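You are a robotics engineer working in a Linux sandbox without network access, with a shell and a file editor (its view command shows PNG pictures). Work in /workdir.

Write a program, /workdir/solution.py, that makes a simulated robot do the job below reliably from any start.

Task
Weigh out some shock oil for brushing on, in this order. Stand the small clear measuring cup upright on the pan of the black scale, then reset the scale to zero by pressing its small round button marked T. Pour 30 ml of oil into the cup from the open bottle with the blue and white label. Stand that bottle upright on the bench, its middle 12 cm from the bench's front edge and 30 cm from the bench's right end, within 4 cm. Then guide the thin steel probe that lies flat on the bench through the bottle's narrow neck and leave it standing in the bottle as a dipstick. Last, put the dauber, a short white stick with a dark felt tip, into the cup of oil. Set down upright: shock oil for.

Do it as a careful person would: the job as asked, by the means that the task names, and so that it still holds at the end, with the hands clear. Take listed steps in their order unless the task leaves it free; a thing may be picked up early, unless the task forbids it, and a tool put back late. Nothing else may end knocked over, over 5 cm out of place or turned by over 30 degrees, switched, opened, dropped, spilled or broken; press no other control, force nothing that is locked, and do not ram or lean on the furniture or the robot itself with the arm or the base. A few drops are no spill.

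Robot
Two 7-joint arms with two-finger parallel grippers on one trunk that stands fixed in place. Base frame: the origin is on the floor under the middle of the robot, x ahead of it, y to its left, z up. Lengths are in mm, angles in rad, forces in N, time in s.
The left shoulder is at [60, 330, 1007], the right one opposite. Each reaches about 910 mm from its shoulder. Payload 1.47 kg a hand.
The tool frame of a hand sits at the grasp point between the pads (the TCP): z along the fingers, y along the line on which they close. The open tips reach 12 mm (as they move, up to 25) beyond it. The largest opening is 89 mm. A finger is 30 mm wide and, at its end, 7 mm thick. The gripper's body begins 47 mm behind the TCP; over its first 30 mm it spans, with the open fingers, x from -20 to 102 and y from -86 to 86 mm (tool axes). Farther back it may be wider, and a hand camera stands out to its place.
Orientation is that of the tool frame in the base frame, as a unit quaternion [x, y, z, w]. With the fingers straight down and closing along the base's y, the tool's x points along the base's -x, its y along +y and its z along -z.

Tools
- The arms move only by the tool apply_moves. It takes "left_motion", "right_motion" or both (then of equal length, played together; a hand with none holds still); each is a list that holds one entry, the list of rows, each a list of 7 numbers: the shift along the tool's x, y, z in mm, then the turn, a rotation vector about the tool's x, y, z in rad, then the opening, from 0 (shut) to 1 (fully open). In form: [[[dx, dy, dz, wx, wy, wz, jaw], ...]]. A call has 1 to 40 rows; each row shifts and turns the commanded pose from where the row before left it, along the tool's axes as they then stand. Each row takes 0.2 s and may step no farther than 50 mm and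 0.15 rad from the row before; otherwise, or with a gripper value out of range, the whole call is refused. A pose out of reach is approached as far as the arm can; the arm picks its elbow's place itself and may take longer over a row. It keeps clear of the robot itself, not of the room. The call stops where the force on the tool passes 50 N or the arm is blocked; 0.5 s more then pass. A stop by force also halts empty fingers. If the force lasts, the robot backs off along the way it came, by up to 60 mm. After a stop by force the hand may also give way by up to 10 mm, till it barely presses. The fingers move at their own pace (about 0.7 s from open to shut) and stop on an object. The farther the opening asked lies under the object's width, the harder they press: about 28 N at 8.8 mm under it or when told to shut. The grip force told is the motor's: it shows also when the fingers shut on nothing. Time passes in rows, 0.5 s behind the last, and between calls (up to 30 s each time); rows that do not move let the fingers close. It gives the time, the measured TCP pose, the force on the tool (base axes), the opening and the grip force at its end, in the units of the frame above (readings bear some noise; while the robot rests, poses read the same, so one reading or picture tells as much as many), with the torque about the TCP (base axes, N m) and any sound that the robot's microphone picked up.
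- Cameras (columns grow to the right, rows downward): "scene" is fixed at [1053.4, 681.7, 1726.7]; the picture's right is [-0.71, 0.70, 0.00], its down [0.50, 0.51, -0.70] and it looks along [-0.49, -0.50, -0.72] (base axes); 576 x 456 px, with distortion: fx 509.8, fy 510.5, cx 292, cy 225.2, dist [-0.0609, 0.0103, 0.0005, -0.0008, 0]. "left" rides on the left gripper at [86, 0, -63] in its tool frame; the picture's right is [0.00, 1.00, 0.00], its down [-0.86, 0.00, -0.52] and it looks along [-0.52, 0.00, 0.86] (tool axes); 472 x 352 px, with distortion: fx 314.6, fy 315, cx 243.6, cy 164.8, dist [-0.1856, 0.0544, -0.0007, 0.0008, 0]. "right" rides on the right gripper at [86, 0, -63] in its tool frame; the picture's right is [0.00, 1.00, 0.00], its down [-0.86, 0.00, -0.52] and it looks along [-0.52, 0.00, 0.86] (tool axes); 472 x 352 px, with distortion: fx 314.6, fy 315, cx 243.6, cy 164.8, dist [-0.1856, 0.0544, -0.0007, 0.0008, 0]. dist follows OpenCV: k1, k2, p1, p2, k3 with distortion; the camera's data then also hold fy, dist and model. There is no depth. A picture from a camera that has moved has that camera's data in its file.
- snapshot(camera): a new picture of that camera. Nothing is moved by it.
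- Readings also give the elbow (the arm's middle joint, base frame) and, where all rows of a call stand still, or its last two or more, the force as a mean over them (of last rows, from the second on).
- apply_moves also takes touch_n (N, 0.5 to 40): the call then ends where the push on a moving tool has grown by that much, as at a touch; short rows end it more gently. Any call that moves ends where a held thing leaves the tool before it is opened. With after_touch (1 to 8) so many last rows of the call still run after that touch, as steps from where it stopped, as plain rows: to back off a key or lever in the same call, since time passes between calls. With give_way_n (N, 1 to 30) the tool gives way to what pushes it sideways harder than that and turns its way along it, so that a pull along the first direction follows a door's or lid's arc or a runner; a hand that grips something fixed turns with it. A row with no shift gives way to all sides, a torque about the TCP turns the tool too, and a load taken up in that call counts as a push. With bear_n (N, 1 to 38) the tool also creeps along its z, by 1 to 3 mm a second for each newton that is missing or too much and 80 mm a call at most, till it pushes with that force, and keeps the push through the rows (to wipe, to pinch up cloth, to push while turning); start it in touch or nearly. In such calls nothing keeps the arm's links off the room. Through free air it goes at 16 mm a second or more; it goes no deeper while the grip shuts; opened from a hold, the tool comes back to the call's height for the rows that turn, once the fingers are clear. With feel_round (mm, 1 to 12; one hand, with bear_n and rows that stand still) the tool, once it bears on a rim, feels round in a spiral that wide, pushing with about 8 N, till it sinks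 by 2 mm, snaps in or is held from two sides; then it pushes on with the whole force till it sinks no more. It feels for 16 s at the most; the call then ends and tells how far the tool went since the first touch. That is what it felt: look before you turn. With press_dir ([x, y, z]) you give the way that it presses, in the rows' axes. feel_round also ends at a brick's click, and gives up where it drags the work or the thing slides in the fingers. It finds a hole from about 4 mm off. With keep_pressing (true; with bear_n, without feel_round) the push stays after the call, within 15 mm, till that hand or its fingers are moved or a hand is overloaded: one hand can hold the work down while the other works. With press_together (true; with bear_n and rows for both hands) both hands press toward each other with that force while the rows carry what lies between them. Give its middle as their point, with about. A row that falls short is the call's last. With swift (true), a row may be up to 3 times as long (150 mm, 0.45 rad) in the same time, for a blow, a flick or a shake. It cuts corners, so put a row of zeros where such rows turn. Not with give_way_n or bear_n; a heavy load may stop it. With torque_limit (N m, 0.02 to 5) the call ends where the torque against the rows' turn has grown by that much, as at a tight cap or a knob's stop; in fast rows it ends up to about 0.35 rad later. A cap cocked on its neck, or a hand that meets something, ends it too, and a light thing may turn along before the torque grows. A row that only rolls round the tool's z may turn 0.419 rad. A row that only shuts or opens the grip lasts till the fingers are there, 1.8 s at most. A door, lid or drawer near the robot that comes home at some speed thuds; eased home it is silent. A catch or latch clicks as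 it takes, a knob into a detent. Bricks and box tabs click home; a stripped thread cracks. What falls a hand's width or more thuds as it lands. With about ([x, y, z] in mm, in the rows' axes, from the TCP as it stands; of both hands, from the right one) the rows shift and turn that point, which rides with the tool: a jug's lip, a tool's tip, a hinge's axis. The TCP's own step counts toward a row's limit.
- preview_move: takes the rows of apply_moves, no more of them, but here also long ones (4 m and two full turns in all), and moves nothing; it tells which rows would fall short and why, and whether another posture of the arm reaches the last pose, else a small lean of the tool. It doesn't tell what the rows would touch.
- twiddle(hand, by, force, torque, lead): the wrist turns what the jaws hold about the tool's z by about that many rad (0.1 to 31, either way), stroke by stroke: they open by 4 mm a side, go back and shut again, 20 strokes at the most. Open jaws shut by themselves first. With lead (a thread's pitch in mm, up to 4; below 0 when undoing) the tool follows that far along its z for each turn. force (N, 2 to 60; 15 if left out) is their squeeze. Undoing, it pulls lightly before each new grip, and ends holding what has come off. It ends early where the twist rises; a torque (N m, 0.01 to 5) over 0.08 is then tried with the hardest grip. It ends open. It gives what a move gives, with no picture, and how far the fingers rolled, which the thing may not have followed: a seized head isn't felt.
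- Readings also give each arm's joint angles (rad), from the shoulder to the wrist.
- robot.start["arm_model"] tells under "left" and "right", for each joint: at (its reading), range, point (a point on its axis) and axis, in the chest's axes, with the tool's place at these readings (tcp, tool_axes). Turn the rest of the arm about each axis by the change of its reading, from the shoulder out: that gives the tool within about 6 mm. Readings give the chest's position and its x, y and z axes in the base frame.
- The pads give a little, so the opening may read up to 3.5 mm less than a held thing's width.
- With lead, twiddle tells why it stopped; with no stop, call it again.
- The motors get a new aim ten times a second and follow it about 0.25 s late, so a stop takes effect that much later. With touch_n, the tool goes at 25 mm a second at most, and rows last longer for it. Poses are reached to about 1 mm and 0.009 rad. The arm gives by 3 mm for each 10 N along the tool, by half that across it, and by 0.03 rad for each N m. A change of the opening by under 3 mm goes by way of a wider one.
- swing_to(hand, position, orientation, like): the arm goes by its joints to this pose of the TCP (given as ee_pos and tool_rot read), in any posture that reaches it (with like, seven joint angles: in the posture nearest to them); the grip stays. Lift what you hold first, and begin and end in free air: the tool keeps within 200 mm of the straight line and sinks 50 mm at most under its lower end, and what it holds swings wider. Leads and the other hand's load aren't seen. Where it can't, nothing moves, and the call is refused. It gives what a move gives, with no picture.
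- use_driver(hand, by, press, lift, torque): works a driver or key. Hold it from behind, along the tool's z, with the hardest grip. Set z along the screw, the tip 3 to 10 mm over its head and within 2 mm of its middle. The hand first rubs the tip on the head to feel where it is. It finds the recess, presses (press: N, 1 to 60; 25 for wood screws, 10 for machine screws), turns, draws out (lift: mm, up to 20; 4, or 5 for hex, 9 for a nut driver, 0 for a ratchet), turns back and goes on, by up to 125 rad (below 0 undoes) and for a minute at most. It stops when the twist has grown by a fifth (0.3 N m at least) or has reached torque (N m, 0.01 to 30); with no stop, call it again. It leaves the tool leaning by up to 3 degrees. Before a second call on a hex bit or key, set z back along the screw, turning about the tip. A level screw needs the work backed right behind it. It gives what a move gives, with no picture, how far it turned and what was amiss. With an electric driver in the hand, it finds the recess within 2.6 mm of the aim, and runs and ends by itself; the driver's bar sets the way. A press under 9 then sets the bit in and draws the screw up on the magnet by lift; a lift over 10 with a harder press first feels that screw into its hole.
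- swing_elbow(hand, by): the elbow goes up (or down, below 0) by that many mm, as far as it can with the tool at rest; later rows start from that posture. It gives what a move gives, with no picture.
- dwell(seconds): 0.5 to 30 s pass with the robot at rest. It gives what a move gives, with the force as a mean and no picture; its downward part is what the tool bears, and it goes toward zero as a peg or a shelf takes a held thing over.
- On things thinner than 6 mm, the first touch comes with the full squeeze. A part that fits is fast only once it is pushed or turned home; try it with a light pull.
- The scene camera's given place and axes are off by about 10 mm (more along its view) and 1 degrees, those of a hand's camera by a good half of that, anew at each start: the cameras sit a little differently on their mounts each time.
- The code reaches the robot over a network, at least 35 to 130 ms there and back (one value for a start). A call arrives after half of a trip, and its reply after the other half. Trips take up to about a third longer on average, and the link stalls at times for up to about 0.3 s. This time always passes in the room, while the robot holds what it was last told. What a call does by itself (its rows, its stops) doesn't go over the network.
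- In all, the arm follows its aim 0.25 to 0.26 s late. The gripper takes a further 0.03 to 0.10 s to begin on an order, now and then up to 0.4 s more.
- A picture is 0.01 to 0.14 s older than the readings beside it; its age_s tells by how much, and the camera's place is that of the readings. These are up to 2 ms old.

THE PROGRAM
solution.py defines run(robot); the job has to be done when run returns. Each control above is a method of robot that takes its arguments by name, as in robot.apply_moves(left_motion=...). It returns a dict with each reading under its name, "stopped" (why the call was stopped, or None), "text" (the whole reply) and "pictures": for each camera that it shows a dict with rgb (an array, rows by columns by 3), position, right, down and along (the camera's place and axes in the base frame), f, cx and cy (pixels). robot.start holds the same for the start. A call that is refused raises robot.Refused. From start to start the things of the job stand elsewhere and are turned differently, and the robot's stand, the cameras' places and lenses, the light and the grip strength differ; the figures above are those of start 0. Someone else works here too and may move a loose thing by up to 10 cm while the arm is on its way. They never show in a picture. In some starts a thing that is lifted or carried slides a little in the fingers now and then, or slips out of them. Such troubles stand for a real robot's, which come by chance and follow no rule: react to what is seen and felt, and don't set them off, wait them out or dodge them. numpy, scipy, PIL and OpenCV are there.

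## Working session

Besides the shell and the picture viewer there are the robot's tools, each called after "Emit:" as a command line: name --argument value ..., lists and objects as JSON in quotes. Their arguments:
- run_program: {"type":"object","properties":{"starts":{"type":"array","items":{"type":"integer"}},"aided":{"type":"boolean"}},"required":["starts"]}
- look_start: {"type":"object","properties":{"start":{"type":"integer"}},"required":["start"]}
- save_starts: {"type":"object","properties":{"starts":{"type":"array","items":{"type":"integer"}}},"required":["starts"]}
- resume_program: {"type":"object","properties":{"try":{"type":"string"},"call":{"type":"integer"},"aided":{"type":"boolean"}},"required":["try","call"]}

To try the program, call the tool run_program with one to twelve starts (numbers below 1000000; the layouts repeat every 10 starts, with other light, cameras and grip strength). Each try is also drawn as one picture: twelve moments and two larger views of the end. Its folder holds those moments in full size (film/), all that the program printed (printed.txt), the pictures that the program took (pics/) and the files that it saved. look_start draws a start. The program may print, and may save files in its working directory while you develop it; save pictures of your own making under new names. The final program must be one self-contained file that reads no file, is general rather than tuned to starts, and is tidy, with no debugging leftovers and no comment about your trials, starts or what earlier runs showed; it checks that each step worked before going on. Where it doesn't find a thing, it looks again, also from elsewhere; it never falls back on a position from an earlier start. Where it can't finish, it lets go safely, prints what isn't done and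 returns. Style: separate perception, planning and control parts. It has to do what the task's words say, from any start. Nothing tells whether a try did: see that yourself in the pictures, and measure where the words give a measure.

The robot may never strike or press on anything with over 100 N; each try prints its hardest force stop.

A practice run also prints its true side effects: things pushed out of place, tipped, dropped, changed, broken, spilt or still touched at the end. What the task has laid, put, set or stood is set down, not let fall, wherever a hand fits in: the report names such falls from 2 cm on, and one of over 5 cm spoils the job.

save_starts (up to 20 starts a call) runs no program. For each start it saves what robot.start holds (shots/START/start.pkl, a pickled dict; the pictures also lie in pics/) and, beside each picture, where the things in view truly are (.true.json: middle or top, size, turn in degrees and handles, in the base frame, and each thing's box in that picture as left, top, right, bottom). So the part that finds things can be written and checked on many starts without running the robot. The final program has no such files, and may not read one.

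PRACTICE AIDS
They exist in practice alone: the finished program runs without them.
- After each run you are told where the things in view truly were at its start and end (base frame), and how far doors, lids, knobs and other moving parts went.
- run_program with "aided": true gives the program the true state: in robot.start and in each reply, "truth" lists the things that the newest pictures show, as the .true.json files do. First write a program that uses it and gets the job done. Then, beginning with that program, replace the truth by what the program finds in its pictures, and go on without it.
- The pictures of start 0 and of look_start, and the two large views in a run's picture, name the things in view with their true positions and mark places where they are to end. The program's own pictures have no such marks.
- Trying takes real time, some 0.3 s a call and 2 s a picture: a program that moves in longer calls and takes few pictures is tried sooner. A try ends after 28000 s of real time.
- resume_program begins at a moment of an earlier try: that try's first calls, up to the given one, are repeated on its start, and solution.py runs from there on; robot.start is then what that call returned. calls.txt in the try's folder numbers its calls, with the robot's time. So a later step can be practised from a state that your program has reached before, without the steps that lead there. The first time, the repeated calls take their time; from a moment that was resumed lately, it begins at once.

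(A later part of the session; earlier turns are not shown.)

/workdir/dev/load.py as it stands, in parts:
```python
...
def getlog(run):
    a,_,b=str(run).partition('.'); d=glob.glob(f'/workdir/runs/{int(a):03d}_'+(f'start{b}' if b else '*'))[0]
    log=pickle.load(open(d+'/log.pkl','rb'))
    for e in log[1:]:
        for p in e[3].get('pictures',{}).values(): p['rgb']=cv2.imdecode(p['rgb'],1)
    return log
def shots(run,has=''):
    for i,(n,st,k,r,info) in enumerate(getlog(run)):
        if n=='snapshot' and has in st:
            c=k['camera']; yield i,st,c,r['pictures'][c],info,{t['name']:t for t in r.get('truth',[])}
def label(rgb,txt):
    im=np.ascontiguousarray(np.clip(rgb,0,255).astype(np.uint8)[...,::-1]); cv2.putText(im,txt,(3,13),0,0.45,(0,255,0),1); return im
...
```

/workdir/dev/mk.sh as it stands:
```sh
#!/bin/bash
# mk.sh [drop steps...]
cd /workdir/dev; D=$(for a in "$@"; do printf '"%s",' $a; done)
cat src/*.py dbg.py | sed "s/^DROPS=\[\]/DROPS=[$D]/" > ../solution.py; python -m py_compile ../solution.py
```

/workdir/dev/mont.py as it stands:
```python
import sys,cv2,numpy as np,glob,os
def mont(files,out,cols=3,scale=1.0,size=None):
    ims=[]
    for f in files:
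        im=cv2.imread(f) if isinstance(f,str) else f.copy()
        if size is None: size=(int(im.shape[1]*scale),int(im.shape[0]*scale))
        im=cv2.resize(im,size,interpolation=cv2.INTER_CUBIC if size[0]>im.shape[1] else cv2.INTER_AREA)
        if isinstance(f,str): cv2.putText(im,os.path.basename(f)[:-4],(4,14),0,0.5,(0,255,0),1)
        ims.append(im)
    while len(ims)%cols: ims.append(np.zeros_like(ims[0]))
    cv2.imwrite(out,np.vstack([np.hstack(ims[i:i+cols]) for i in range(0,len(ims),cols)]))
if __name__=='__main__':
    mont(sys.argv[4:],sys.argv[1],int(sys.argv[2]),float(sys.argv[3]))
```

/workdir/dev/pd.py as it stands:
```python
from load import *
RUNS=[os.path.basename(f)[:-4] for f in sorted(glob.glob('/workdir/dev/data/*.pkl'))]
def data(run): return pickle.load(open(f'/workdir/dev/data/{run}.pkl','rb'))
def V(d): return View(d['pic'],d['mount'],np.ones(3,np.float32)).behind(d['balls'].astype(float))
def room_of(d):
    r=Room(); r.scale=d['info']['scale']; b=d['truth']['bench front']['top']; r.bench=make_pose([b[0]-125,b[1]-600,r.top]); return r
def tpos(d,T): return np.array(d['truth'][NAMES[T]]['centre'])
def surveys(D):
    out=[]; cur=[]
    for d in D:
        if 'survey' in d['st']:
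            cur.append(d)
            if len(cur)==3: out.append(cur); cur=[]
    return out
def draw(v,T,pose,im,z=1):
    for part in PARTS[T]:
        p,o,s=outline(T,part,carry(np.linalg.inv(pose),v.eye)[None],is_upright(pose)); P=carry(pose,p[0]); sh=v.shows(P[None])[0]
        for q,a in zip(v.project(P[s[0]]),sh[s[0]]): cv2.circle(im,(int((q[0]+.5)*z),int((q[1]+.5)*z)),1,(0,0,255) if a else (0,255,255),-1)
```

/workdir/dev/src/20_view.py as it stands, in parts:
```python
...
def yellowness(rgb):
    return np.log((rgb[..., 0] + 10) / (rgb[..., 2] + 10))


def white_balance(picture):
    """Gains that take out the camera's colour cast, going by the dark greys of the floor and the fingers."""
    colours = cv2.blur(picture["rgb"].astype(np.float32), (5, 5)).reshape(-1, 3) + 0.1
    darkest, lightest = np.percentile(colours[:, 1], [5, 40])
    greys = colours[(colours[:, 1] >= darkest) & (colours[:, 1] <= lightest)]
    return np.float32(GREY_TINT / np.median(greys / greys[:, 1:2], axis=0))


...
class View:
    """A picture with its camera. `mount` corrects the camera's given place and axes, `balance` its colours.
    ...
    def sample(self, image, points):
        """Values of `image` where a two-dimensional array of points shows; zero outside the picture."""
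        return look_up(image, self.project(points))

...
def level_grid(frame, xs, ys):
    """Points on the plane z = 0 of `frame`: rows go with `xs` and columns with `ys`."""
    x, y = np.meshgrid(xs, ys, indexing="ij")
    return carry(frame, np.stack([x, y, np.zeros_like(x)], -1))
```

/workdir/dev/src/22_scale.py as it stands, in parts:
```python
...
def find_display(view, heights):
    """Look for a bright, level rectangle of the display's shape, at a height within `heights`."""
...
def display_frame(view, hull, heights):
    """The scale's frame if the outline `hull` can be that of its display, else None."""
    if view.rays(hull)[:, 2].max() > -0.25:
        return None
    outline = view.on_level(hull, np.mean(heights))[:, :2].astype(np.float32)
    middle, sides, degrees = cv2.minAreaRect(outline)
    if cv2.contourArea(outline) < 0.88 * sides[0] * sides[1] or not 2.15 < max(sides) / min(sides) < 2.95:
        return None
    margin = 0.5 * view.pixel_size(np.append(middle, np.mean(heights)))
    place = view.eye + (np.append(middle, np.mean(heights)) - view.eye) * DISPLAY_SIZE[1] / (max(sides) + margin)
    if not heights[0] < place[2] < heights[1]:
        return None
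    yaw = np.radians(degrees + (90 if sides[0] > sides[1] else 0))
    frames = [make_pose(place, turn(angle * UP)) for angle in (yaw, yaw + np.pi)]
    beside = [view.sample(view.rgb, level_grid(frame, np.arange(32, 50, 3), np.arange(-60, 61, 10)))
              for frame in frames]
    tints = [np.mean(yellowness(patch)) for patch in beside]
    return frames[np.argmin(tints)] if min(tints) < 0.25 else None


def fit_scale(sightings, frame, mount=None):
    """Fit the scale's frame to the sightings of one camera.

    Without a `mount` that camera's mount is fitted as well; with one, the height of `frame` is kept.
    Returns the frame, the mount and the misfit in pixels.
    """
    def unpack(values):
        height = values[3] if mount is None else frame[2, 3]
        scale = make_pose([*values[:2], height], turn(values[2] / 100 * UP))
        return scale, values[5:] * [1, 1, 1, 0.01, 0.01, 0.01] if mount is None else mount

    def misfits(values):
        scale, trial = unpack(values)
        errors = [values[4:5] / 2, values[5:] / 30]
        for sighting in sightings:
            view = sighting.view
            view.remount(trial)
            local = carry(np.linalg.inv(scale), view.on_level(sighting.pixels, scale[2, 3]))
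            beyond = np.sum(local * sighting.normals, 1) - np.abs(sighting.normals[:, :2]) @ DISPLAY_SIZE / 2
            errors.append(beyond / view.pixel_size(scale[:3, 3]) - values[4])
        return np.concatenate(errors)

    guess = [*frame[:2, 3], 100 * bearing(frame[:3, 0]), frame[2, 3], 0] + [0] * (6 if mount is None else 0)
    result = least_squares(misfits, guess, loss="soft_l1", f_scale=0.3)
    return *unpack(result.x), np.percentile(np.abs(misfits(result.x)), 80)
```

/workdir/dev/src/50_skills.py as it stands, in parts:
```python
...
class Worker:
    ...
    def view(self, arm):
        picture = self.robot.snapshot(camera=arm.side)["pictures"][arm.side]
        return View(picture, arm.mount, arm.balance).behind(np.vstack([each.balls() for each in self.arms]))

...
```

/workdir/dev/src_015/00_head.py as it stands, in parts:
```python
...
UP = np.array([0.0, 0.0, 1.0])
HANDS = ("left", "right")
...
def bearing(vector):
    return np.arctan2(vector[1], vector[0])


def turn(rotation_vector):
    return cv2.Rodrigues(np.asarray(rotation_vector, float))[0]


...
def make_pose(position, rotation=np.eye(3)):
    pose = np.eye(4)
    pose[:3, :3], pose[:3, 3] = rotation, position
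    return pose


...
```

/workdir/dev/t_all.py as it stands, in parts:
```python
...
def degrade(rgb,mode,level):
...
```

```bash
cd /workdir/dev; cat t_all.py dbg.py load.py mkdata.py; ls data
```

```text
from pd import *
import sys
cv2.setNumThreads(1)
def degrade(rgb,mode,level):
    a=rgb.astype(np.float32); rng=np.random.default_rng(0)
    for m in mode.split('+'):
        if m=='bright': a*=175/level
        if m=='burnt': a*=212/level
        if m=='dark': a=a*72/level+rng.normal(0,1.5,a.shape)
        if m=='warm': a*=[1.13,1.02,0.9]
        if m=='cool': a*=[0.92,1.0,1.1]
        if m=='blur': a=cv2.GaussianBlur(a,(0,0),1.1)+rng.normal(0,1.2,a.shape)
        if m=='grain': a=a+rng.normal(0,6,a.shape)
    return np.clip(a,0,255).round().astype(np.uint8)
def test(run,mode,parts):
    D=data(run); cal=list(shots(run,'calibrate')); out=[]
    level={c:np.mean([np.percentile(p['rgb'][...,2],85) for i,st,cc,p,info,T in cal if cc==c][:6]) for c in HANDS}
    pic=lambda p,c:{**p,'rgb':degrade(p['rgb'],'none' if mode[-1] in 'LR' and mode[-1]!=c[0].upper() else mode.rstrip('LR'),level[c])}
    S0=getlog(run)[0][3]['pictures']; bal={c:white_balance(pic(S0[c],c)) for c in HANDS}
    W=lambda d:View(pic(d['pic'],d['cam']),d['mount'],bal[d['cam']]).behind(d['balls'].astype(float))
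    off=lambda T,p,d:np.linalg.norm(carry(p,T.height/2*UP)-tpos(d,T))
    room=room_of(D[0])
    if 'c' in parts:
        for c in HANDS:
            S=[find_display(View(pic(p,c),balance=bal[c]),(758,958)) for i,st,cc,p,info,T in cal if cc==c]; n=len(S); S=[s for s in S if s]
            if len(S)>=3:
                f,m,mis=fit_scale(S,room.scale); m0=next(d['mount'] for d in D if d['cam']==c)
                out.append(f'cal {len(S)}/{n} {mis:.2f} dm{np.linalg.norm((m-m0)[:3]):.1f}')
            else: out.append(f'cal {len(S)}/{n} FAIL')
    if 's' in parts:
        S=[d for d in D[:4] if d['st'].startswith('survey')]; views=[W(d) for d in S]; b=find_bench(views[2],room); out.append('bench '+('FAIL' if b is None else f'{np.linalg.norm((b-room.bench)[:2,3]):.0f}'))
        found={}
        for T in THINGS:
            poses=[p for p in bench_candidates(T,views,room) if all(o.distance(q,T.middle(p)[None])>0 for o,q in found.items())]
            p=surest(T,views,poses,DOUBTFUL[T]); p=surest(T,views,poses,-1) if p is None else p; c=certainty(T,p,views); ok=c>DOUBTFUL[T]; e=off(T,p,S[-1]); bad=max([certainty(T,q,views) for q in poses if off(T,q,S[-1])>35]+[0])
            out.append(f"{T.name[:3]} {c:.2f}{'' if ok else '?'}{'' if e<6 and is_upright(p)==(T is not PROBE) and (T is not PROBE or p[0,2]<0) else f'@{e:.0f}!'}({bad:.2f})")
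            if ok: views=[v.behind(T.balls(p)) for v in views]; found[T]=p
    if 't' in parts:
        res={}
        def note(k,r,e): res.setdefault(k,[]).append((r,e))
        for n,d in enumerate(D):
            st=d['st']; info=d['info']; things={TH[k]:p for k,p in info['things'].items()}
            T=next((t for k,t in (('stand_cup',CUP),('pour',BOTTLE),('stand_bottle',BOTTLE),('stand_probe',PROBE),('put_dauber',DAUBER),('reset',CUP)) if st.startswith(k)),None)
            if T is None: continue
            v=W(d)
            def track(T,views):
                p=track_thing(T,views,room,things[T]); looks=ON_PAN.get(T,T) if room.on_scale(things[T][:3,3]) else T
                note('t'+T.name[:3]+'*'*(looks is not T),0 if p is None else likeness(looks,p[None],views,0.4)[0],99 if p is None else off(T,p,d))
            def held(T,views):
                (h,(_,pose,_)),=info['load'].items(); p=track_held(T,views,info['pose'][h],pose)
                note('h'+T.name[:3],0 if p is None else likeness(T,(info['pose'][h]@p)[None],views,0.4)[0],99 if p is None else off(T,info['pose'][h]@p,d))
            if 'reach_for' in st or st=='stand_bottle/view' and not info['load']: track(T,[v])
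            elif 'look_at_scale' in st or st.startswith('pour') and d['cam'] not in info['load']:
                g=read_scale(v,room.scale); note('read',0 if g is None else 1,0 if g==read_scale(V(d),room.scale) else 99)
                if 'tilt' not in st and T is not DAUBER: track(CUP,[v])
            elif st=='stand_probe_in_bottle/look/view':
                if D[n-1]['st']==st: track(BOTTLE,[W(D[n-1]),v]); held(PROBE,[W(D[n-1]),v])
            elif st=='put_dauber_in_cup/look/view': track(CUP,[v]); held(DAUBER,[v,W(D[n+1])])
            elif d['cam'] in info['load'] and T is not DAUBER: held(T,[v])
            if st=='stand_probe_in_bottle/view' or T is DAUBER and 'look_at_scale' in st:
                track(SEATS[T][0],[v]); p=find_seated(T,[v],things); note('seat'+T.name[0],p is not None,99 if p is None else 0)
        out+=[f"{k} {min(r for r,e in x):.2f}/{max(e for r,e in x):.0f}" if k[0] in 'th' else f'{k} BAD{sum(e>0 for r,e in x)}/{len(x)}' for k,x in res.items() if k[0] in 'th' or any(e for r,e in x)]
    print(run,mode,*out,sep='  ',flush=True)
if __name__=='__main__':
    from multiprocessing import Pool
    with Pool(2) as P: P.starmap(test,[(r,m,sys.argv[1]) for m in sys.argv[2].split(',') for r in sys.argv[3:]],chunksize=1)


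import pickle, time, sys, traceback
np.set_printoptions(precision=1,suppress=True,linewidth=200)
rad=np.radians
NAMES={CUP:'measuring cup',BOTTLE:'shock oil bottle',DAUBER:'felt dauber',PROBE:'steel probe'}
DROPS=[]
class Spy:
    """logs every call"""
    def __init__(s,robot):
        s._r=robot; s.start=robot.start; s.Refused=robot.Refused; s.log=[('start',None,{},robot.start,{})]; s.truth={}; s.t=0; s.job=None; s.held=set(); s.notes=[]; s.dropped=set(); s.rng=np.random.default_rng(int(abs(robot.start["pictures"]["scene"]["position"][0])*10))
        s._take(robot.start,'')
    def _take(s,r,st):
        held={NAMES[a.load.thing] for a in s.job.arms if a.load} if s.job else set()
        for t in r.get('truth',[]):
            n=t['name']; o=s.truth.get(n)
            if o and n in NAMES.values() and n not in held|s.held:
                d=np.subtract(t['centre'],o['centre'])
                if np.linalg.norm(d)>8: print('  [%d] JUMP'%len(s.log),n,d,st[:30],'hand',round(min(np.linalg.norm(a.pose[:3,3]-o['centre']) for a in s.job.arms)))
            s.truth[n]=t; s.held.discard(n)
        s.held|=held
        s.t=r.get('t',s.t)
    def __getattr__(s,name):
        f=getattr(s._r,name)
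        def g(**k):
            if name=='apply_moves' and DROPS and s.job is not None and (r:=s.emulate(f,k)) is not None: pass
            else:
              try: r=f(**k)
              except s.Refused as e: print('  [%d] refused'%len(s.log),name,str(e)[:60]); s.notes.append((len(s.log),name,k,str(e))); raise
            fr=sys._getframe(1); st=[]
            while fr is not None and fr.f_code.co_name not in ('run','work'): st.append(fr.f_code.co_name); fr=fr.f_back
            st='/'.join(x for x in st[::-1] if x[0]!='<' and x not in ('play','pass_through','take'))
            s._take(r,st)
            j=s.job; info={}
            if name=='snapshot' and j is not None and j.room.scale is not None:
                info=dict(mount={a.side:a.mount for a in j.arms},scale=j.room.scale,bench=j.room.bench,things={t.name:p for t,p in j.room.things.items()},
                  load={a.side:(a.load.thing.name,a.load.pose,a.load.origin) for a in j.arms if a.load},pose={a.side:a.pose for a in j.arms},gap={a.side:a.gap for a in j.arms},joints={a.side:a.joints for a in j.arms})
            q=dict(r)
            if 'pictures' in q: q['pictures']={c:{**p,'rgb':cv2.imencode('.jpg',p['rgb'],[cv2.IMWRITE_JPEG_QUALITY,98,cv2.IMWRITE_JPEG_SAMPLING_FACTOR,cv2.IMWRITE_JPEG_SAMPLING_FACTOR_444])[1]} for c,p in q['pictures'].items()}
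            s.log.append((name,st,{a:b for a,b in k.items() if 'motion' not in a},q,info))
            if r.get('heard') and 'reset_scale' not in st: print('  [%d]'%(len(s.log)-1),'heard',r['heard'])
            return r
        return g
    def emulate(s,f,k):
        """practice only: open the fingers during a carry, to exercise the recovery"""
        fr=sys._getframe(1); st=[]
        while fr is not None: st.append(fr.f_code.co_name); fr=fr.f_back
        arm=next((a for a in s.job.arms if a.load and a.side+'_motion' in k),None)
        step=next((x for x in DROPS if x in st),None)
        if arm is None or step is None or 'bring' not in st or 'put_back' in st or step in s.dropped: return None
        rows=k[arm.side+'_motion'][0]
        if len(rows)<5: return None
        s.dropped.add(step); n=int(s.rng.integers(1,len(rows)-3)); wide=min(1,(arm.gap+14)/89)
        rows=rows[:n]+[r[:6]+[wide] for r in rows[n:n+2]]
        f(**{arm.side+'_motion':[rows]}); r=dict(f(**{arm.side+'_motion':[[[0]*6+[arm.opening/89]]]}))
        print('  [%d] DROP'%len(s.log),step,n,np.round(r[arm.side+'_ee_pos'])); r['stopped']='emulated '+step
        return r
    def save(s):
        pickle.dump(s.log,open('log.pkl','wb')); pickle.dump(s.notes,open('notes.pkl','wb'))
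SPY=None
def _err(what,thing,pose,tol):
    t=SPY.truth.get(NAMES[thing]) if 'truth' in SPY.start else None
    if t and pose is not None:
        e=carry(pose,thing.height/2*UP)-t['centre']; a=np.degrees(np.arccos(np.clip(pose[2,2],-1,1)))-t['tilt']
        if np.linalg.norm(e)>tol or (abs(a)>5 and thing is not PROBE): print('  [%d] err'%(len(SPY.log)-1),what,thing.name,e,round(a))
def _wrap(cls,name,after):
    f=getattr(cls,name)
    def g(self,*a,**k):
        r=f(self,*a,**k); after(self,r,*a); return r
    g.__name__='<'+name; g.__code__=g.__code__.replace(co_name='<w>'); setattr(cls,name,g)
_wrap(Worker,'confirm',lambda w,r,thing,views:_err('confirm',thing,w.room.things[thing],4.5))
_ft=find_thing
def find_thing(thing,*a):
    r=_ft(thing,*a)
    _err('search',thing,r,6) if r is not None else print('  [%d] miss'%len(SPY.log),thing.name)
    return r
_wrap(Worker,'check_load',lambda w,r,arm,views:(_err('load',arm.load.thing,arm.pose@arm.load.pose,5.5), arm.load.slide()>4.5 and print('  [%d] slide'%len(SPY.log),arm.load.thing.name,round(arm.load.slide()))))
_ti=Trouble.__init__
def _ti2(self,*a): _ti(self,*a); print('  [%d] %s:'%(len(SPY.log)-1,SPY.log[-1][1]),end=' ')
Trouble.__init__=_ti2
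_run=run; _init=Worker.__init__
def _init2(self,robot):
    _init(self,robot); robot.job=self
Worker.__init__=_init2
def run(robot):
    global SPY
    SPY=spy=Spy(robot)
    try: _run(spy)
    except Exception: print(traceback.format_exc()[-700:])
    finally: spy.save(); print('t',round(spy.t),'calls',len(spy.log))
import glob,pickle,json,time,os
for _f in sorted(glob.glob('/workdir/dev/src/*.py')): exec(compile(open(_f).read(),_f,'exec'))
from mont import mont
np.set_printoptions(precision=2,suppress=True,linewidth=200)
rad=np.radians
def start(s): return pickle.load(open(f'/workdir/shots/{s}/start.pkl','rb'))
def truth0(s):
    th={}
    for c in ('scene','left','right'):
        for t in json.load(open(f'/workdir/shots/{s}/pics/000_{c}.true.json'))['things']: th[t['name']]=t
    return th
def truth_room(s):
    th=truth0(s%10)
    r=Room(); b=th['bench front']['top']; r.bench=make_pose([b[0]-125,b[1]-600,860])
    r.scale=make_pose(np.array(th['kitchen scale pan']['top'])-PAN)
    for T,n in ((CUP,'measuring cup'),(BOTTLE,'shock oil bottle'),(DAUBER,'felt dauber')): r.things[T]=make_pose([*th[n]['centre'][:2],860])
    r.things[PROBE]=make_pose(np.array(th['steel probe']['centre'])+[75,0,-0.5],turn([0,-np.pi/2,0]))
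    return r
def getlog(run):
    a,_,b=str(run).partition('.'); d=glob.glob(f'/workdir/runs/{int(a):03d}_'+(f'start{b}' if b else '*'))[0]
    log=pickle.load(open(d+'/log.pkl','rb'))
    for e in log[1:]:
        for p in e[3].get('pictures',{}).values(): p['rgb']=cv2.imdecode(p['rgb'],1)
    return log
def shots(run,has=''):
    for i,(n,st,k,r,info) in enumerate(getlog(run)):
        if n=='snapshot' and has in st:
            c=k['camera']; yield i,st,c,r['pictures'][c],info,{t['name']:t for t in r.get('truth',[])}
def label(rgb,txt):
    im=np.ascontiguousarray(np.clip(rgb,0,255).astype(np.uint8)[...,::-1]); cv2.putText(im,txt,(3,13),0,0.45,(0,255,0),1); return im
TH={t.name:t for t in (CUP,BOTTLE,DAUBER,PROBE)}
NAMES={CUP:'measuring cup',BOTTLE:'shock oil bottle',DAUBER:'felt dauber',PROBE:'steel probe'}
def rebuild(log,i):
    """state after call i; room as at the last snapshot"""
    class R: start=log[0][3]
    w=Job(R); info=None
    for e in log[1:i+1]:
        if e[0]!='snapshot': w.readings.update(e[3])
        elif e[4]: info=e[4]
    w.room.scale=info['scale']; w.room.clutter=20; w.room.things={TH[n]:p for n,p in info['things'].items()}
    w.room.bench=info['bench']
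    for a in w.arms:
        a.aim=a.pose; a.mount=info['mount'][a.side]; a.opening=a.gap
        if a.side in info['load']: n,p,o=info['load'][a.side]; a.load=Load(TH[n],grip_for(TH[n],o),p,o)
    return w
def yp(p): return (round(np.degrees(tool_yaw(p))),round(np.degrees(np.arcsin(-p[2,2]))))
from load import *
import sys
def dataset(run):
    log=getlog(run); b=log[0][3]; chest=make_pose(b["chest position"], np.array(b["chest axes"]).T); C={h:Chain(b['arm_model'][h],chest) for h in HANDS}
    T={t['name']:t for t in b.get('truth',[])}; out=[]
    for i,(n,st,k,r,info) in enumerate(log):
        if i: T.update({t['name']:t for t in r.get('truth',[])})
        if n=='snapshot' and info and 'calibrate' not in st:
            c=k['camera']; balls=[]
            for h in HANDS:
                hb=hand_balls(round(info['gap'][h])); balls+=[np.c_[carry(info['pose'][h],hb[:,:3]),hb[:,3]],C[h].balls(info['joints'][h])]
            if 'tilt_bottle/view' in st and i%7: continue
            out.append(dict(run=run,i=i,st=st,cam=c,pic=r['pictures'][c],mount=info['mount'][c],balls=np.vstack(balls).astype(np.float32),info=info,
                truth={n:dict(T[n]) for n in list(NAMES.values())+['bench front'] if n in T},seen=[t['name'] for t in r.get('truth',[])]))
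    return out
os.makedirs('data',exist_ok=True)
for run in sys.argv[1:]:
    d=dataset(run); pickle.dump(d,open(f'data/{run}.pkl','wb')); print(run,len(d))
11.2.pkl
11.6.pkl
12.16.pkl
12.3.pkl
12.4.pkl
12.5.pkl
12.7.pkl
12.8.pkl
14.3.pkl
14.6.pkl
14.9.pkl
15.12.pkl
17.0.pkl
17.1.pkl
17.2.pkl
17.3.pkl
18.0.pkl
18.1.pkl
18.2.pkl
19.0.pkl
19.2.pkl
20.18.pkl
20.19.pkl
20.20.pkl
20.21.pkl
20.22.pkl
20.27.pkl
8.pkl
9.0.pkl
9.1.pkl
```

```bash
cd /workdir/dev; export OMP_NUM_THREADS=1 OPENBLAS_NUM_THREADS=1; cat pd.py; cat > t_c2.py <<'EOF'
from t_all import *
def t(run,mode):
    D=data(run); cal=list(shots(run,'calibrate')); room=room_of(D[0])
    level={c:np.mean([np.percentile(p['rgb'][...,2],85) for i,st,cc,p,info,T in cal if cc==c][:6]) for c in HANDS}
    pic=lambda p,c:{**p,'rgb':degrade(p['rgb'],mode,level[c])}
    S0=getlog(run)[0][3]['pictures']; bal={c:white_balance(pic(S0[c],c)) for c in HANDS}
    ims=[]
    for i,st,c,p,info,T in cal:
        v=View(pic(p,c),balance=bal[c]); s=find_display(v,(758,958))
        if s is None: print(run,mode,c,i,'none'); ims.append(label(v.rgb,f'{run} {i} none')); continue
        e=(s.frame-room.scale)[:3,3]; a=np.degrees(bearing(s.frame[:3,0]))
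        if np.linalg.norm(e[:2])>25 or abs(a)>10:
            print(run,mode,c,i,e,round(a),len(s.pixels)); im=label(v.rgb,f'{run} {i}')
            for q in s.pixels: cv2.circle(im,tuple(int(x) for x in q),1,(0,0,255),-1)
            ims.append(im)
    return ims
ims=[]
for r in sys.argv[2:]:
    for m in sys.argv[1].split(','): ims+=t(r,m)
if ims: cv2.imwrite('/workdir/tmp/m.png',np.vstack([np.hstack((ims+[np.zeros_like(ims[0])]*3)[i:i+3]) for i in range(0,min(len(ims),9),3)]))
EOF
python t_c2.py burnt 20.18 20.19 20.21 18.0
```

```text
from load import *
RUNS=[os.path.basename(f)[:-4] for f in sorted(glob.glob('/workdir/dev/data/*.pkl'))]
def data(run): return pickle.load(open(f'/workdir/dev/data/{run}.pkl','rb'))
def V(d): return View(d['pic'],d['mount'],np.ones(3,np.float32)).behind(d['balls'].astype(float))
def room_of(d):
    r=Room(); r.scale=d['info']['scale']; b=d['truth']['bench front']['top']; r.bench=make_pose([b[0]-125,b[1]-600,r.top]); return r
def tpos(d,T): return np.array(d['truth'][NAMES[T]]['centre'])
def surveys(D):
    out=[]; cur=[]
    for d in D:
        if 'survey' in d['st']:
            cur.append(d)
            if len(cur)==3: out.append(cur); cur=[]
    return out
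def draw(v,T,pose,im,z=1):
    for part in PARTS[T]:
        p,o,s=outline(T,part,carry(np.linalg.inv(pose),v.eye)[None],is_upright(pose)); P=carry(pose,p[0]); sh=v.shows(P[None])[0]
        for q,a in zip(v.project(P[s[0]]),sh[s[0]]): cv2.circle(im,(int((q[0]+.5)*z),int((q[1]+.5)*z)),1,(0,0,255) if a else (0,255,255),-1)
20.18 burnt right 8 [-2.29 -4.32 12.48] -180 52
20.19 burnt right 6 [-7.47 -8.9  10.42] 179 52
20.19 burnt right 8 [-4.26 -5.47  5.57] 180 52
20.21 burnt right 20 none
18.0 burnt right 22 none
```

View /workdir/tmp/m.png

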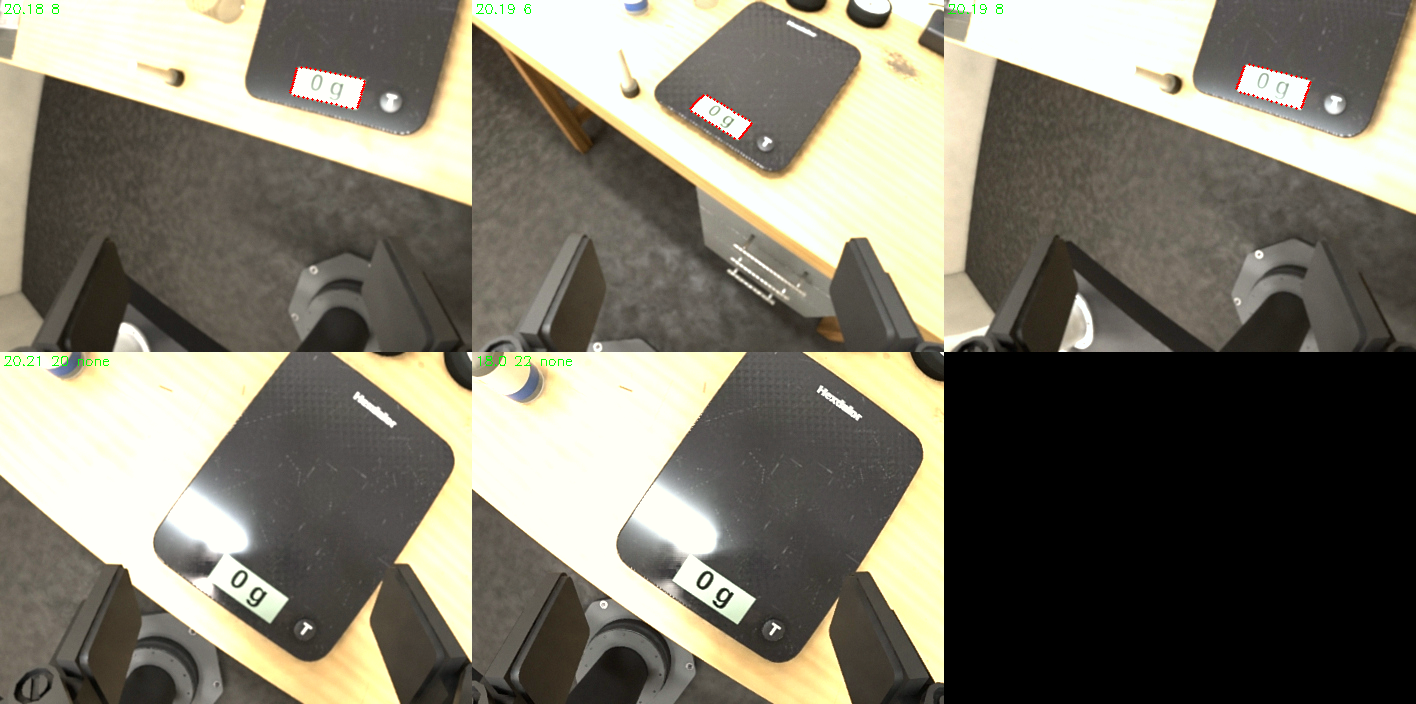

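```bash
cd /workdir/dev; export OMP_NUM_THREADS=1 OPENBLAS_NUM_THREADS=1; cat ed.py; python - <<'EOF'
from ed import *
s=open('src/22_scale.py').read()
a=s.index("    yaw = np.radians(degrees + (90"); b=s.index("def fit_scale")
s=s[:a]+'''    yaw = np.radians(degrees + (90 if sides[0] > sides[1] else 0))
    frame = make_pose(place, turn((yaw + np.pi * (np.cos(yaw) < 0)) * UP))  # the display faces the robot
    pan = view.sample(view.rgb, level_grid(frame, np.arange(32, 50, 3), np.arange(-60, 61, 10)))
    return frame if np.mean(yellowness(pan)) < 0.25 else None


'''+s[b:]
open('src/22_scale.py','w').write(s)
EOF
time python t_all.py c none,burnt,warm,dark 20.18 20.19 20.21 18.0 20.27 20.22
```

```text
def sub(f,a,b):
    s=open(f).read(); assert s.count(a)==1,(f,a,s.count(a)); open(f,'w').write(s.replace(a,b))
def between(f,a,b,new):
    s=open(f).read(); i=s.index(a); j=s.index(b,i) if b else len(s); open(f,'w').write(s[:i]+new+s[j:])
20.18  none  cal 6/6 0.16 dm0.1  cal 6/6 0.12 dm0.2
20.19  none  cal 6/6 0.13 dm0.0  cal 6/6 0.12 dm0.0
20.21  none  cal 6/6 0.14 dm0.1  cal 6/6 0.13 dm0.1
18.0  none  cal 6/6 0.17 dm0.0  cal 6/6 0.13 dm0.1
20.27  none  cal 6/6 0.17 dm0.0  cal 6/6 0.14 dm0.0
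20.22  none  cal 6/6 0.14 dm0.0  cal 6/6 0.16 dm0.1
20.18  burnt  cal 6/6 0.22 dm0.5  cal 6/6 0.23 dm2.2
20.19  burnt  cal 6/6 0.16 dm0.5  cal 6/6 0.22 dm2.2
20.21  burnt  cal 6/6 0.18 dm0.3  cal 5/6 0.19 dm1.9
18.0  burnt  cal 6/6 0.23 dm0.3  cal 5/6 0.17 dm0.5
20.27  burnt  cal 6/6 0.21 dm0.3  cal 5/6 0.19 dm0.7
20.22  burnt  cal 6/6 0.17 dm0.4  cal 6/6 0.21 dm2.0
20.18  warm  cal 6/6 0.15 dm0.1  cal 6/6 0.13 dm0.1
20.19  warm  cal 6/6 0.13 dm0.0  cal 6/6 0.13 dm0.0
20.21  warm  cal 6/6 0.14 dm0.0  cal 6/6 0.13 dm0.1
18.0  warm  cal 6/6 0.16 dm0.0  cal 6/6 0.13 dm0.1
20.27  warm  cal 6/6 0.17 dm0.0  cal 6/6 0.14 dm0.0
20.22  warm  cal 6/6 0.14 dm0.1  cal 6/6 0.16 dm0.1
20.18  dark  cal 6/6 0.16 dm0.1  cal 6/6 0.18 dm0.1
20.19  dark  cal 6/6 0.14 dm0.1  cal 6/6 0.14 dm0.2
20.21  dark  cal 6/6 0.14 dm0.1  cal 6/6 0.15 dm0.2
18.0  dark  cal 6/6 0.16 dm0.1  cal 6/6 0.14 dm0.0
20.27  dark  cal 6/6 0.18 dm0.1  cal 6/6 0.14 dm0.1
20.22  dark  cal 6/6 0.15 dm0.1  cal 6/6 0.17 dm0.1
real	0m22.488s
user	0m38.873s
sys	0m2.528s
```

```bash
cd /workdir/dev; cat t_p.py; cat t_seat.py | head -40
```

```text
from pd import *
import sys
def rate(T,views,room,tp):
    spots, th = grid_round(carry(room.scale, PAN), 80, 4), ON_PAN[T]
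    places = np.array([[*spot, yaw] for spot in spots for yaw in np.arange(0, 2 * np.pi, 0.2)])
    out=''
    for n,P in (('s',standing_candidates(th, views, room, spots)),('l',lying_candidates(th, views, room, places))):
        c,l,p=max([(certainty(th,p,views),likeness(th,p[None],views)[0],p) for p in P],key=lambda e:e[0]+e[1])
        out+=f" {n}{c:.2f}+{l:.2f}@{np.linalg.norm(carry(p,T.height/2*UP)[:2]-tp[:2]):.0f}"
    return ('T' if room.on_scale(tp) else 'F')+out
if __name__=='__main__':
  for run in sys.argv[1:]:
    D=[d for d in data(run) if 'look_at_scale' in d['st']]
    for d in D[:1]+D[3:4]+D[-1:]:
        v=V(d); room=room_of(d); tp=tpos(d,CUP); vs=v.behind(CUP.balls(make_pose(tp-25*UP)))
        print(run,d['i'],'cup',rate(CUP,[v],room,tp),'   dauber',rate(DAUBER,[vs],room,tpos(d,DAUBER)))
from pd import *
def rate(T,views,things):
    holder, height, play, lean = SEATS[T]
    offsets, leans = grid_round(np.zeros(2), play, 1.5), grid_round(np.zeros(2), lean, 0.05)
    axes = np.tile(unit(np.c_[leans, np.ones(len(leans))]), (len(offsets), 1))
    feet = np.repeat(np.c_[offsets, np.full(len(offsets), height + 2)], len(leans), axis=0) - height * axes
    poses = stack_poses(things[holder][:3, 3] + feet, unit(np.cross([0, 1, 0], axes)), axes)
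    totals, counts = match(T, poses, views, 1.5, strict=False)
    return (totals[:, -1] / (counts[:, -1] + 5)).max()
for run in RUNS:
    out=[]
    for d in data(run):
        for T,H in ((DAUBER,CUP),(PROBE,BOTTLE)):
            if T is DAUBER and 'look_at_scale' not in d['st']: continue
            if T is PROBE and not (d['st']=='stand_probe_in_bottle/view' or d['st']=='stand_bottle/view' and not d['info']['load']): continue
            h=make_pose(tpos(d,H)-H.height/2*UP); on=np.linalg.norm((tpos(d,T)-tpos(d,H))[:2])<15
            if T is DAUBER and h[2,3]<870: continue
            out.append(f"{T.name[0]}{'T' if on else 'F'}{rate(T,[V(d)],{H:h}):.2f}")
    print(run,*out[:12])
```

```bash
cd /workdir/dev; export OMP_NUM_THREADS=1 OPENBLAS_NUM_THREADS=1; time python t_p.py 20.18 20.19 20.22 18.0 19.0 19.2 17.1 17.3 14.3; ./mk.sh
```

```text
20.18 56 cup F s-0.01+0.26@172 l-0.07+0.29@201    dauber F s0.04+0.14@231 l-0.06+0.20@280
20.18 112 cup T s0.42+0.41@2 l0.34+0.40@7    dauber F s0.05+0.14@247 l0.19+0.26@231
20.18 277 cup T s0.36+0.39@2 l0.36+0.35@7    dauber T s0.00+0.29@10 l0.14+0.18@57
20.19 54 cup F s-0.03+0.27@136 l-0.03+0.26@125    dauber F s-0.06+0.21@209 l-0.02+0.30@227
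20.19 111 cup T s0.46+0.43@2 l0.36+0.38@3    dauber F s0.03+0.21@141 l0.14+0.26@178
20.19 277 cup T s0.37+0.41@3 l0.36+0.40@4    dauber T s0.23+0.23@9 l0.10+0.27@97
20.22 58 cup F s-0.02+0.23@181 l-0.03+0.27@150    dauber F s-0.03+0.21@340 l0.01+0.31@333
20.22 114 cup T s0.37+0.39@1 l0.32+0.37@5    dauber F s0.15+0.22@344 l0.14+0.25@350
20.22 296 cup T s0.35+0.41@3 l0.36+0.40@4    dauber T s0.21+0.22@7 l0.15+0.28@99
18.0 61 cup F s-0.04+0.33@236 l-0.06+0.32@222    dauber F s-0.06+0.23@442 l0.00+0.29@447
18.0 139 cup F s-0.03+0.25@103 l-0.04+0.25@128    dauber F s-0.05+0.21@442 l0.02+0.28@446
18.0 200 cup F s-0.05+0.34@164 l-0.05+0.28@137    dauber F s-0.06+0.21@442 l0.01+0.27@447
19.0 61 cup F s-0.07+0.40@230 l-0.04+0.26@201    dauber F s-0.05+0.21@443 l-0.06+0.28@445
19.0 133 cup T s0.39+0.43@2 l0.34+0.38@8    dauber F s0.07+0.23@441 l0.12+0.22@427
19.0 579 cup T s0.23+0.44@2 l0.33+0.46@6    dauber F s0.15+0.20@446 l0.15+0.28@460
19.2 59 cup F s-0.07+0.42@201 l-0.07+0.31@239    dauber F s-0.04+0.21@328 l-0.06+0.31@326
19.2 154 cup F s-0.01+0.24@188 l-0.07+0.31@269    dauber F s-0.04+0.21@328 l-0.06+0.30@325
19.2 294 cup F s-0.07+0.42@239 l-0.07+0.32@268    dauber F s-0.04+0.20@328 l-0.06+0.32@326
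17.1 92 cup F s-0.03+0.29@171 l0.09+0.21@158    dauber F s-0.06+0.22@378 l-0.01+0.30@378
17.1 142 cup F s-0.05+0.38@173 l-0.07+0.29@246    dauber F s-0.05+0.21@380 l-0.02+0.30@377
17.3 92 cup T s0.31+0.39@1 l0.33+0.40@14    dauber F s0.03+0.15@284 l0.15+0.18@278
17.3 153 cup T s0.37+0.42@1 l0.33+0.38@6    dauber F s0.13+0.27@315 l0.12+0.24@316
17.3 385 cup T s0.21+0.42@1 l0.24+0.36@6    dauber F s-0.01+0.14@315 l0.09+0.22@327
14.3 83 cup T s0.35+0.41@1 l0.35+0.36@6    dauber F s0.02+0.25@316 l0.13+0.26@317
14.3 278 cup T s0.39+0.42@1 l0.36+0.37@6    dauber T s0.19+0.21@8 l0.10+0.28@24
14.3 278 cup T s0.39+0.42@1 l0.36+0.37@6    dauber T s0.19+0.21@8 l0.10+0.28@24
real	1m45.181s
user	1m43.070s
sys	0m3.869s
```

Emit:
run_program --starts '[27,108,135,128,158,14]' --aided true

```text
start 27: the program ran to its end; ended at 475 s after 284 calls; force stops 0; side effects: none; picture: runs/026_start27/film.png
truly, at the start (base frame, mm): measuring cup middle [766.0, 222.0, 885.0], turned -15.0 degrees; kitchen scale pan top [688.0, 0.0, 878.0], turned -90.0 degrees; kitchen scale tare button middle [584.0, -55.0, 879.0], slid to -0.0 (shut 0.0, open 2.0); shock oil bottle middle [696.0, 201.0, 909.0], turned -87.0 degrees; bench front top [655.0, 100.0, 860.0], turned -90.0 degrees; steel probe middle [625.0, -320.0, 863.0], turned -90.0 degrees; shock oil top [696.0, 201.0, 864.0], turned -87.0 degrees; felt dauber middle [622.0, 128.0, 895.0], turned -117.0 degrees
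truly, at the end (base frame, mm): measuring cup middle [688.0, 0.0, 903.0], turned -34.0 degrees; kitchen scale pan top [688.0, 0.0, 878.0], turned -90.0 degrees; kitchen scale tare button middle [584.0, -55.0, 879.0], slid to -0.0 (shut 0.0, open 2.0); shock oil bottle middle [645.0, -199.0, 909.0], turned -87.0 degrees; bench front top [655.0, 100.0, 860.0], turned -90.0 degrees; steel probe middle [644.0, -201.0, 938.0], turned -169.0 degrees; shock oil top [645.0, -199.0, 864.0], turned -87.0 degrees; felt dauber middle [687.0, -2.0, 917.0], turned -126.0 degrees
truly, parts that move: kitchen scale tare button slides from 0 (shut) to 2 (open) mm: -0 at the start, -0 to 1.4 on the way, -0 at the end; steering wheel of the transmitter turns from 0 (shut) to 35 (open) degrees: -0 at the start, -0 to -0 on the way, -0 at the end; transmitter switch slides from 0 (shut) to 8 (open) mm: 0 at the start, 0 to 0 on the way, 0 at the end; battery hatch turns from 0 (shut) to 150 (open) degrees: -0 at the start, -0 to -0 on the way, -0 at the end; throttle trigger slides from 0 (shut) to 12 (open) mm: -0 at the start, -0 to -0 on the way, -0 at the end
  [231] JUMP steel probe [ 1. -8.  1.] stand_probe_in_bottle/pick/tak hand 54
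Done, with 29 g of oil in the cup.
t 475 calls 285

start 108: the program ran to its end; ended at 486 s after 303 calls; force stops 0; side effects: none; picture: runs/026_start108/film.png
truly, at the start (base frame, mm): measuring cup middle [703.0, 186.0, 885.0], turned -167.0 degrees; kitchen scale pan top [738.0, 50.0, 878.0], turned -90.0 degrees; kitchen scale tare button middle [634.0, -5.0, 879.0], slid to -0.0 (shut 0.0, open 2.0); shock oil bottle middle [821.0, 292.0, 909.0], turned -39.0 degrees; bench front top [705.0, 150.0, 860.0], turned -90.0 degrees; steel probe middle [675.0, -270.0, 863.0], turned -90.0 degrees; shock oil top [821.0, 292.0, 864.0], turned -39.0 degrees; felt dauber middle [614.0, 239.0, 895.0], turned -173.0 degrees; kitchen scale middle [720.0, 50.0, 869.0], turned -90.0 degrees
truly, at the end (base frame, mm): measuring cup middle [737.0, 51.0, 903.0], turned -131.0 degrees; kitchen scale pan top [738.0, 50.0, 878.0], turned -90.0 degrees; kitchen scale tare button middle [634.0, -5.0, 879.0], slid to -0.0 (shut 0.0, open 2.0); shock oil bottle middle [698.0, -147.0, 909.0], turned -55.0 degrees; bench front top [705.0, 150.0, 860.0], turned -90.0 degrees; steel probe middle [695.0, -147.0, 938.0], turned -180.0 degrees; shock oil top [698.0, -147.0, 864.0], turned -55.0 degrees; felt dauber middle [737.0, 50.0, 917.0], turned 174.0 degrees
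truly, parts that move: kitchen scale tare button slides from 0 (shut) to 2 (open) mm: -0 at the start, -0 to 1.4 on the way, -0 at the end; steering wheel of the transmitter turns from 0 (shut) to 35 (open) degrees: -0 at the start, -0 to -0 on the way, -0 at the end; transmitter switch slides from 0 (shut) to 8 (open) mm: 0 at the start, 0 to 0 on the way, 0 at the end; battery hatch turns from 0 (shut) to 150 (open) degrees: -0 at the start, -0 to -0 on the way, -0 at the end; throttle trigger slides from 0 (shut) to 12 (open) mm: -0 at the start, -0 to -0 on the way, -0 at the end
  [61] miss dauber
Done, with 29 g of oil in the cup.
t 486 calls 304

start 135: the program ran to its end; ended at 432 s after 282 calls; force stops 0; side effects: none; picture: runs/026_start135/film.png
truly, at the start (base frame, mm): measuring cup middle [683.0, 247.0, 885.0], turned -110.0 degrees; kitchen scale pan top [688.0, 50.0, 878.0], turned -90.0 degrees; kitchen scale tare button middle [584.0, -5.0, 879.0], slid to -0.0 (shut 0.0, open 2.0); shock oil bottle middle [783.0, 237.0, 909.0], turned 174.0 degrees; bench front top [655.0, 150.0, 860.0], turned -90.0 degrees; steel probe middle [626.0, -270.0, 863.0], turned -90.0 degrees; shock oil top [783.0, 237.0, 864.0], turned 174.0 degrees; felt dauber middle [690.0, 442.0, 895.0], turned 14.0 degrees; kitchen scale middle [670.0, 50.0, 869.0], turned -90.0 degrees
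truly, at the end (base frame, mm): measuring cup middle [689.0, 50.0, 903.0], turned -127.0 degrees; kitchen scale pan top [688.0, 50.0, 878.0], turned -90.0 degrees; kitchen scale tare button middle [584.0, -5.0, 879.0], slid to -0.0 (shut 0.0, open 2.0); shock oil bottle middle [648.0, -149.0, 909.0], turned 141.0 degrees; bench front top [655.0, 150.0, 860.0], turned -90.0 degrees; steel probe middle [650.0, -147.0, 938.0], turned -164.0 degrees; shock oil top [648.0, -149.0, 864.0], turned 141.0 degrees; felt dauber middle [689.0, 50.0, 917.0], turned -20.0 degrees
truly, parts that move: kitchen scale tare button slides from 0 (shut) to 2 (open) mm: -0 at the start, -0 to 1.5 on the way, -0 at the end; steering wheel of the transmitter turns from 0 (shut) to 35 (open) degrees: -0 at the start, -0 to -0 on the way, -0 at the end; transmitter switch slides from 0 (shut) to 8 (open) mm: 0 at the start, 0 to 0 on the way, 0 at the end; battery hatch turns from 0 (shut) to 150 (open) degrees: -0 at the start, -0 to -0 on the way, -0 at the end; throttle trigger slides from 0 (shut) to 12 (open) mm: -0 at the start, -0 to -0 on the way, -0 at the end
Done, with 29 g of oil in the cup.
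t 432 calls 283

start 128: the program ran to its end; ended at 432 s after 285 calls; force stops 0; side effects: none; picture: runs/026_start128/film.png
truly, at the start (base frame, mm): measuring cup middle [703.0, 186.0, 885.0], turned -167.0 degrees; kitchen scale pan top [738.0, 50.0, 878.0], turned -90.0 degrees; kitchen scale tare button middle [634.0, -5.0, 879.0], slid to -0.0 (shut 0.0, open 2.0); shock oil bottle middle [821.0, 292.0, 909.0], turned -39.0 degrees; bench front top [705.0, 150.0, 860.0], turned -90.0 degrees; steel probe middle [675.0, -270.0, 863.0], turned -90.0 degrees; shock oil top [821.0, 292.0, 864.0], turned -39.0 degrees; felt dauber middle [614.0, 239.0, 895.0], turned -173.0 degrees
truly, at the end (base frame, mm): measuring cup middle [740.0, 49.0, 903.0], turned -148.0 degrees; kitchen scale pan top [738.0, 50.0, 878.0], turned -90.0 degrees; kitchen scale tare button middle [634.0, -5.0, 879.0], slid to -0.0 (shut 0.0, open 2.0); shock oil bottle middle [699.0, -150.0, 909.0], turned -57.0 degrees; bench front top [705.0, 150.0, 860.0], turned -90.0 degrees; steel probe middle [698.0, -148.0, 938.0], turned -161.0 degrees; shock oil top [699.0, -150.0, 864.0], turned -57.0 degrees; felt dauber middle [739.0, 48.0, 917.0], turned 174.0 degrees
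truly, parts that move: kitchen scale tare button slides from 0 (shut) to 2 (open) mm: -0 at the start, -0 to 1.4 on the way, -0 at the end; steering wheel of the transmitter turns from 0 (shut) to 35 (open) degrees: -0 at the start, -0 to -0 on the way, -0 at the end; transmitter switch slides from 0 (shut) to 8 (open) mm: 0 at the start, 0 to 0 on the way, 0 at the end; battery hatch turns from 0 (shut) to 150 (open) degrees: -0 at the start, -0 to -0 on the way, -0 at the end; throttle trigger slides from 0 (shut) to 12 (open) mm: -0 at the start, -0 to -0 on the way, -0 at the end
  [230] JUMP steel probe [ 1. -8.  1.] stand_probe_in_bottle/pick/tak hand 53
Done, with 29 g of oil in the cup.
t 432 calls 286

start 158: the program ran to its end; ended at 457 s after 286 calls; force stops 0; side effects: none; picture: runs/026_start158/film.png
truly, at the start (base frame, mm): measuring cup middle [703.0, 186.0, 885.0], turned -167.0 degrees; kitchen scale pan top [738.0, 50.0, 878.0], turned -90.0 degrees; kitchen scale tare button middle [634.0, -5.0, 879.0], slid to -0.0 (shut 0.0, open 2.0); shock oil bottle middle [821.0, 292.0, 909.0], turned -39.0 degrees; bench front top [705.0, 150.0, 860.0], turned -90.0 degrees; steel probe middle [676.0, -270.0, 863.0], turned -90.0 degrees; shock oil top [821.0, 292.0, 864.0], turned -39.0 degrees; felt dauber middle [614.0, 239.0, 895.0], turned -173.0 degrees
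truly, at the end (base frame, mm): measuring cup middle [738.0, 48.0, 903.0], turned -148.0 degrees; kitchen scale pan top [738.0, 50.0, 878.0], turned -90.0 degrees; kitchen scale tare button middle [634.0, -5.0, 879.0], slid to -0.0 (shut 0.0, open 2.0); shock oil bottle middle [696.0, -152.0, 909.0], turned -54.0 degrees; bench front top [705.0, 150.0, 860.0], turned -90.0 degrees; steel probe middle [698.0, -149.0, 938.0], turned -161.0 degrees; shock oil top [696.0, -152.0, 864.0], turned -54.0 degrees; felt dauber middle [738.0, 47.0, 917.0], turned 174.0 degrees
truly, parts that move: kitchen scale tare button slides from 0 (shut) to 2 (open) mm: -0 at the start, -0 to 1.4 on the way, -0 at the end; steering wheel of the transmitter turns from 0 (shut) to 35 (open) degrees: -0 at the start, -0 to -0 on the way, -0 at the end; transmitter switch slides from 0 (shut) to 8 (open) mm: 0 at the start, 0 to 0 on the way, 0 at the end; battery hatch turns from 0 (shut) to 150 (open) degrees: -0 at the start, -0 to -0 on the way, -0 at the end; throttle trigger slides from 0 (shut) to 12 (open) mm: -0 at the start, -0 to -0 on the way, -0 at the end
  [241] slide probe 5
Done, with 29 g of oil in the cup.
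t 457 calls 287

start 14: the program ran to its end; ended at 448 s after 283 calls; force stops 0; side effects: none; picture: runs/026_start14/film.png
truly, at the start (base frame, mm): measuring cup middle [603.0, 223.0, 885.0], turned 36.0 degrees; kitchen scale pan top [688.0, 50.0, 878.0], turned -90.0 degrees; kitchen scale tare button middle [584.0, -5.0, 879.0], slid to -0.0 (shut 0.0, open 2.0); shock oil bottle middle [677.0, 269.0, 909.0], turned 146.0 degrees; bench front top [655.0, 150.0, 860.0], turned -90.0 degrees; steel probe middle [625.0, -270.0, 863.0], turned -90.0 degrees; shock oil top [677.0, 269.0, 864.0], turned 146.0 degrees; felt dauber middle [568.0, 552.0, 895.0], turned -104.0 degrees; kitchen scale middle [670.0, 50.0, 869.0], turned -90.0 degrees; steering wheel of the transmitter middle [861.0, -168.0, 1016.0], turned to -0.0 degrees (shut 0.0, open 35.0); transmitter switch middle [872.0, -111.0, 1000.0], slid to 0.0 (shut 0.0, open 8.0)
truly, at the end (base frame, mm): measuring cup middle [687.0, 48.0, 903.0], turned 24.0 degrees; kitchen scale pan top [688.0, 50.0, 878.0], turned -90.0 degrees; kitchen scale tare button middle [584.0, -5.0, 879.0], slid to -0.0 (shut 0.0, open 2.0); shock oil bottle middle [645.0, -149.0, 909.0], turned 113.0 degrees; bench front top [655.0, 150.0, 860.0], turned -90.0 degrees; steel probe middle [643.0, -152.0, 938.0], turned -180.0 degrees; shock oil top [645.0, -149.0, 864.0], turned 113.0 degrees; felt dauber middle [687.0, 48.0, 917.0], turned -153.0 degrees
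truly, parts that move: kitchen scale tare button slides from 0 (shut) to 2 (open) mm: -0 at the start, -0 to 1.4 on the way, -0 at the end; steering wheel of the transmitter turns from 0 (shut) to 35 (open) degrees: -0 at the start, -0 to -0 on the way, -0 at the end; transmitter switch slides from 0 (shut) to 8 (open) mm: 0 at the start, 0 to 0 on the way, 0 at the end; battery hatch turns from 0 (shut) to 150 (open) degrees: -0 at the start, -0 to -0 on the way, -0 at the end; throttle trigger slides from 0 (shut) to 12 (open) mm: -0 at the start, -0 to -0 on the way, -0 at the end
Done, with 28 g of oil in the cup.
t 448 calls 284
```

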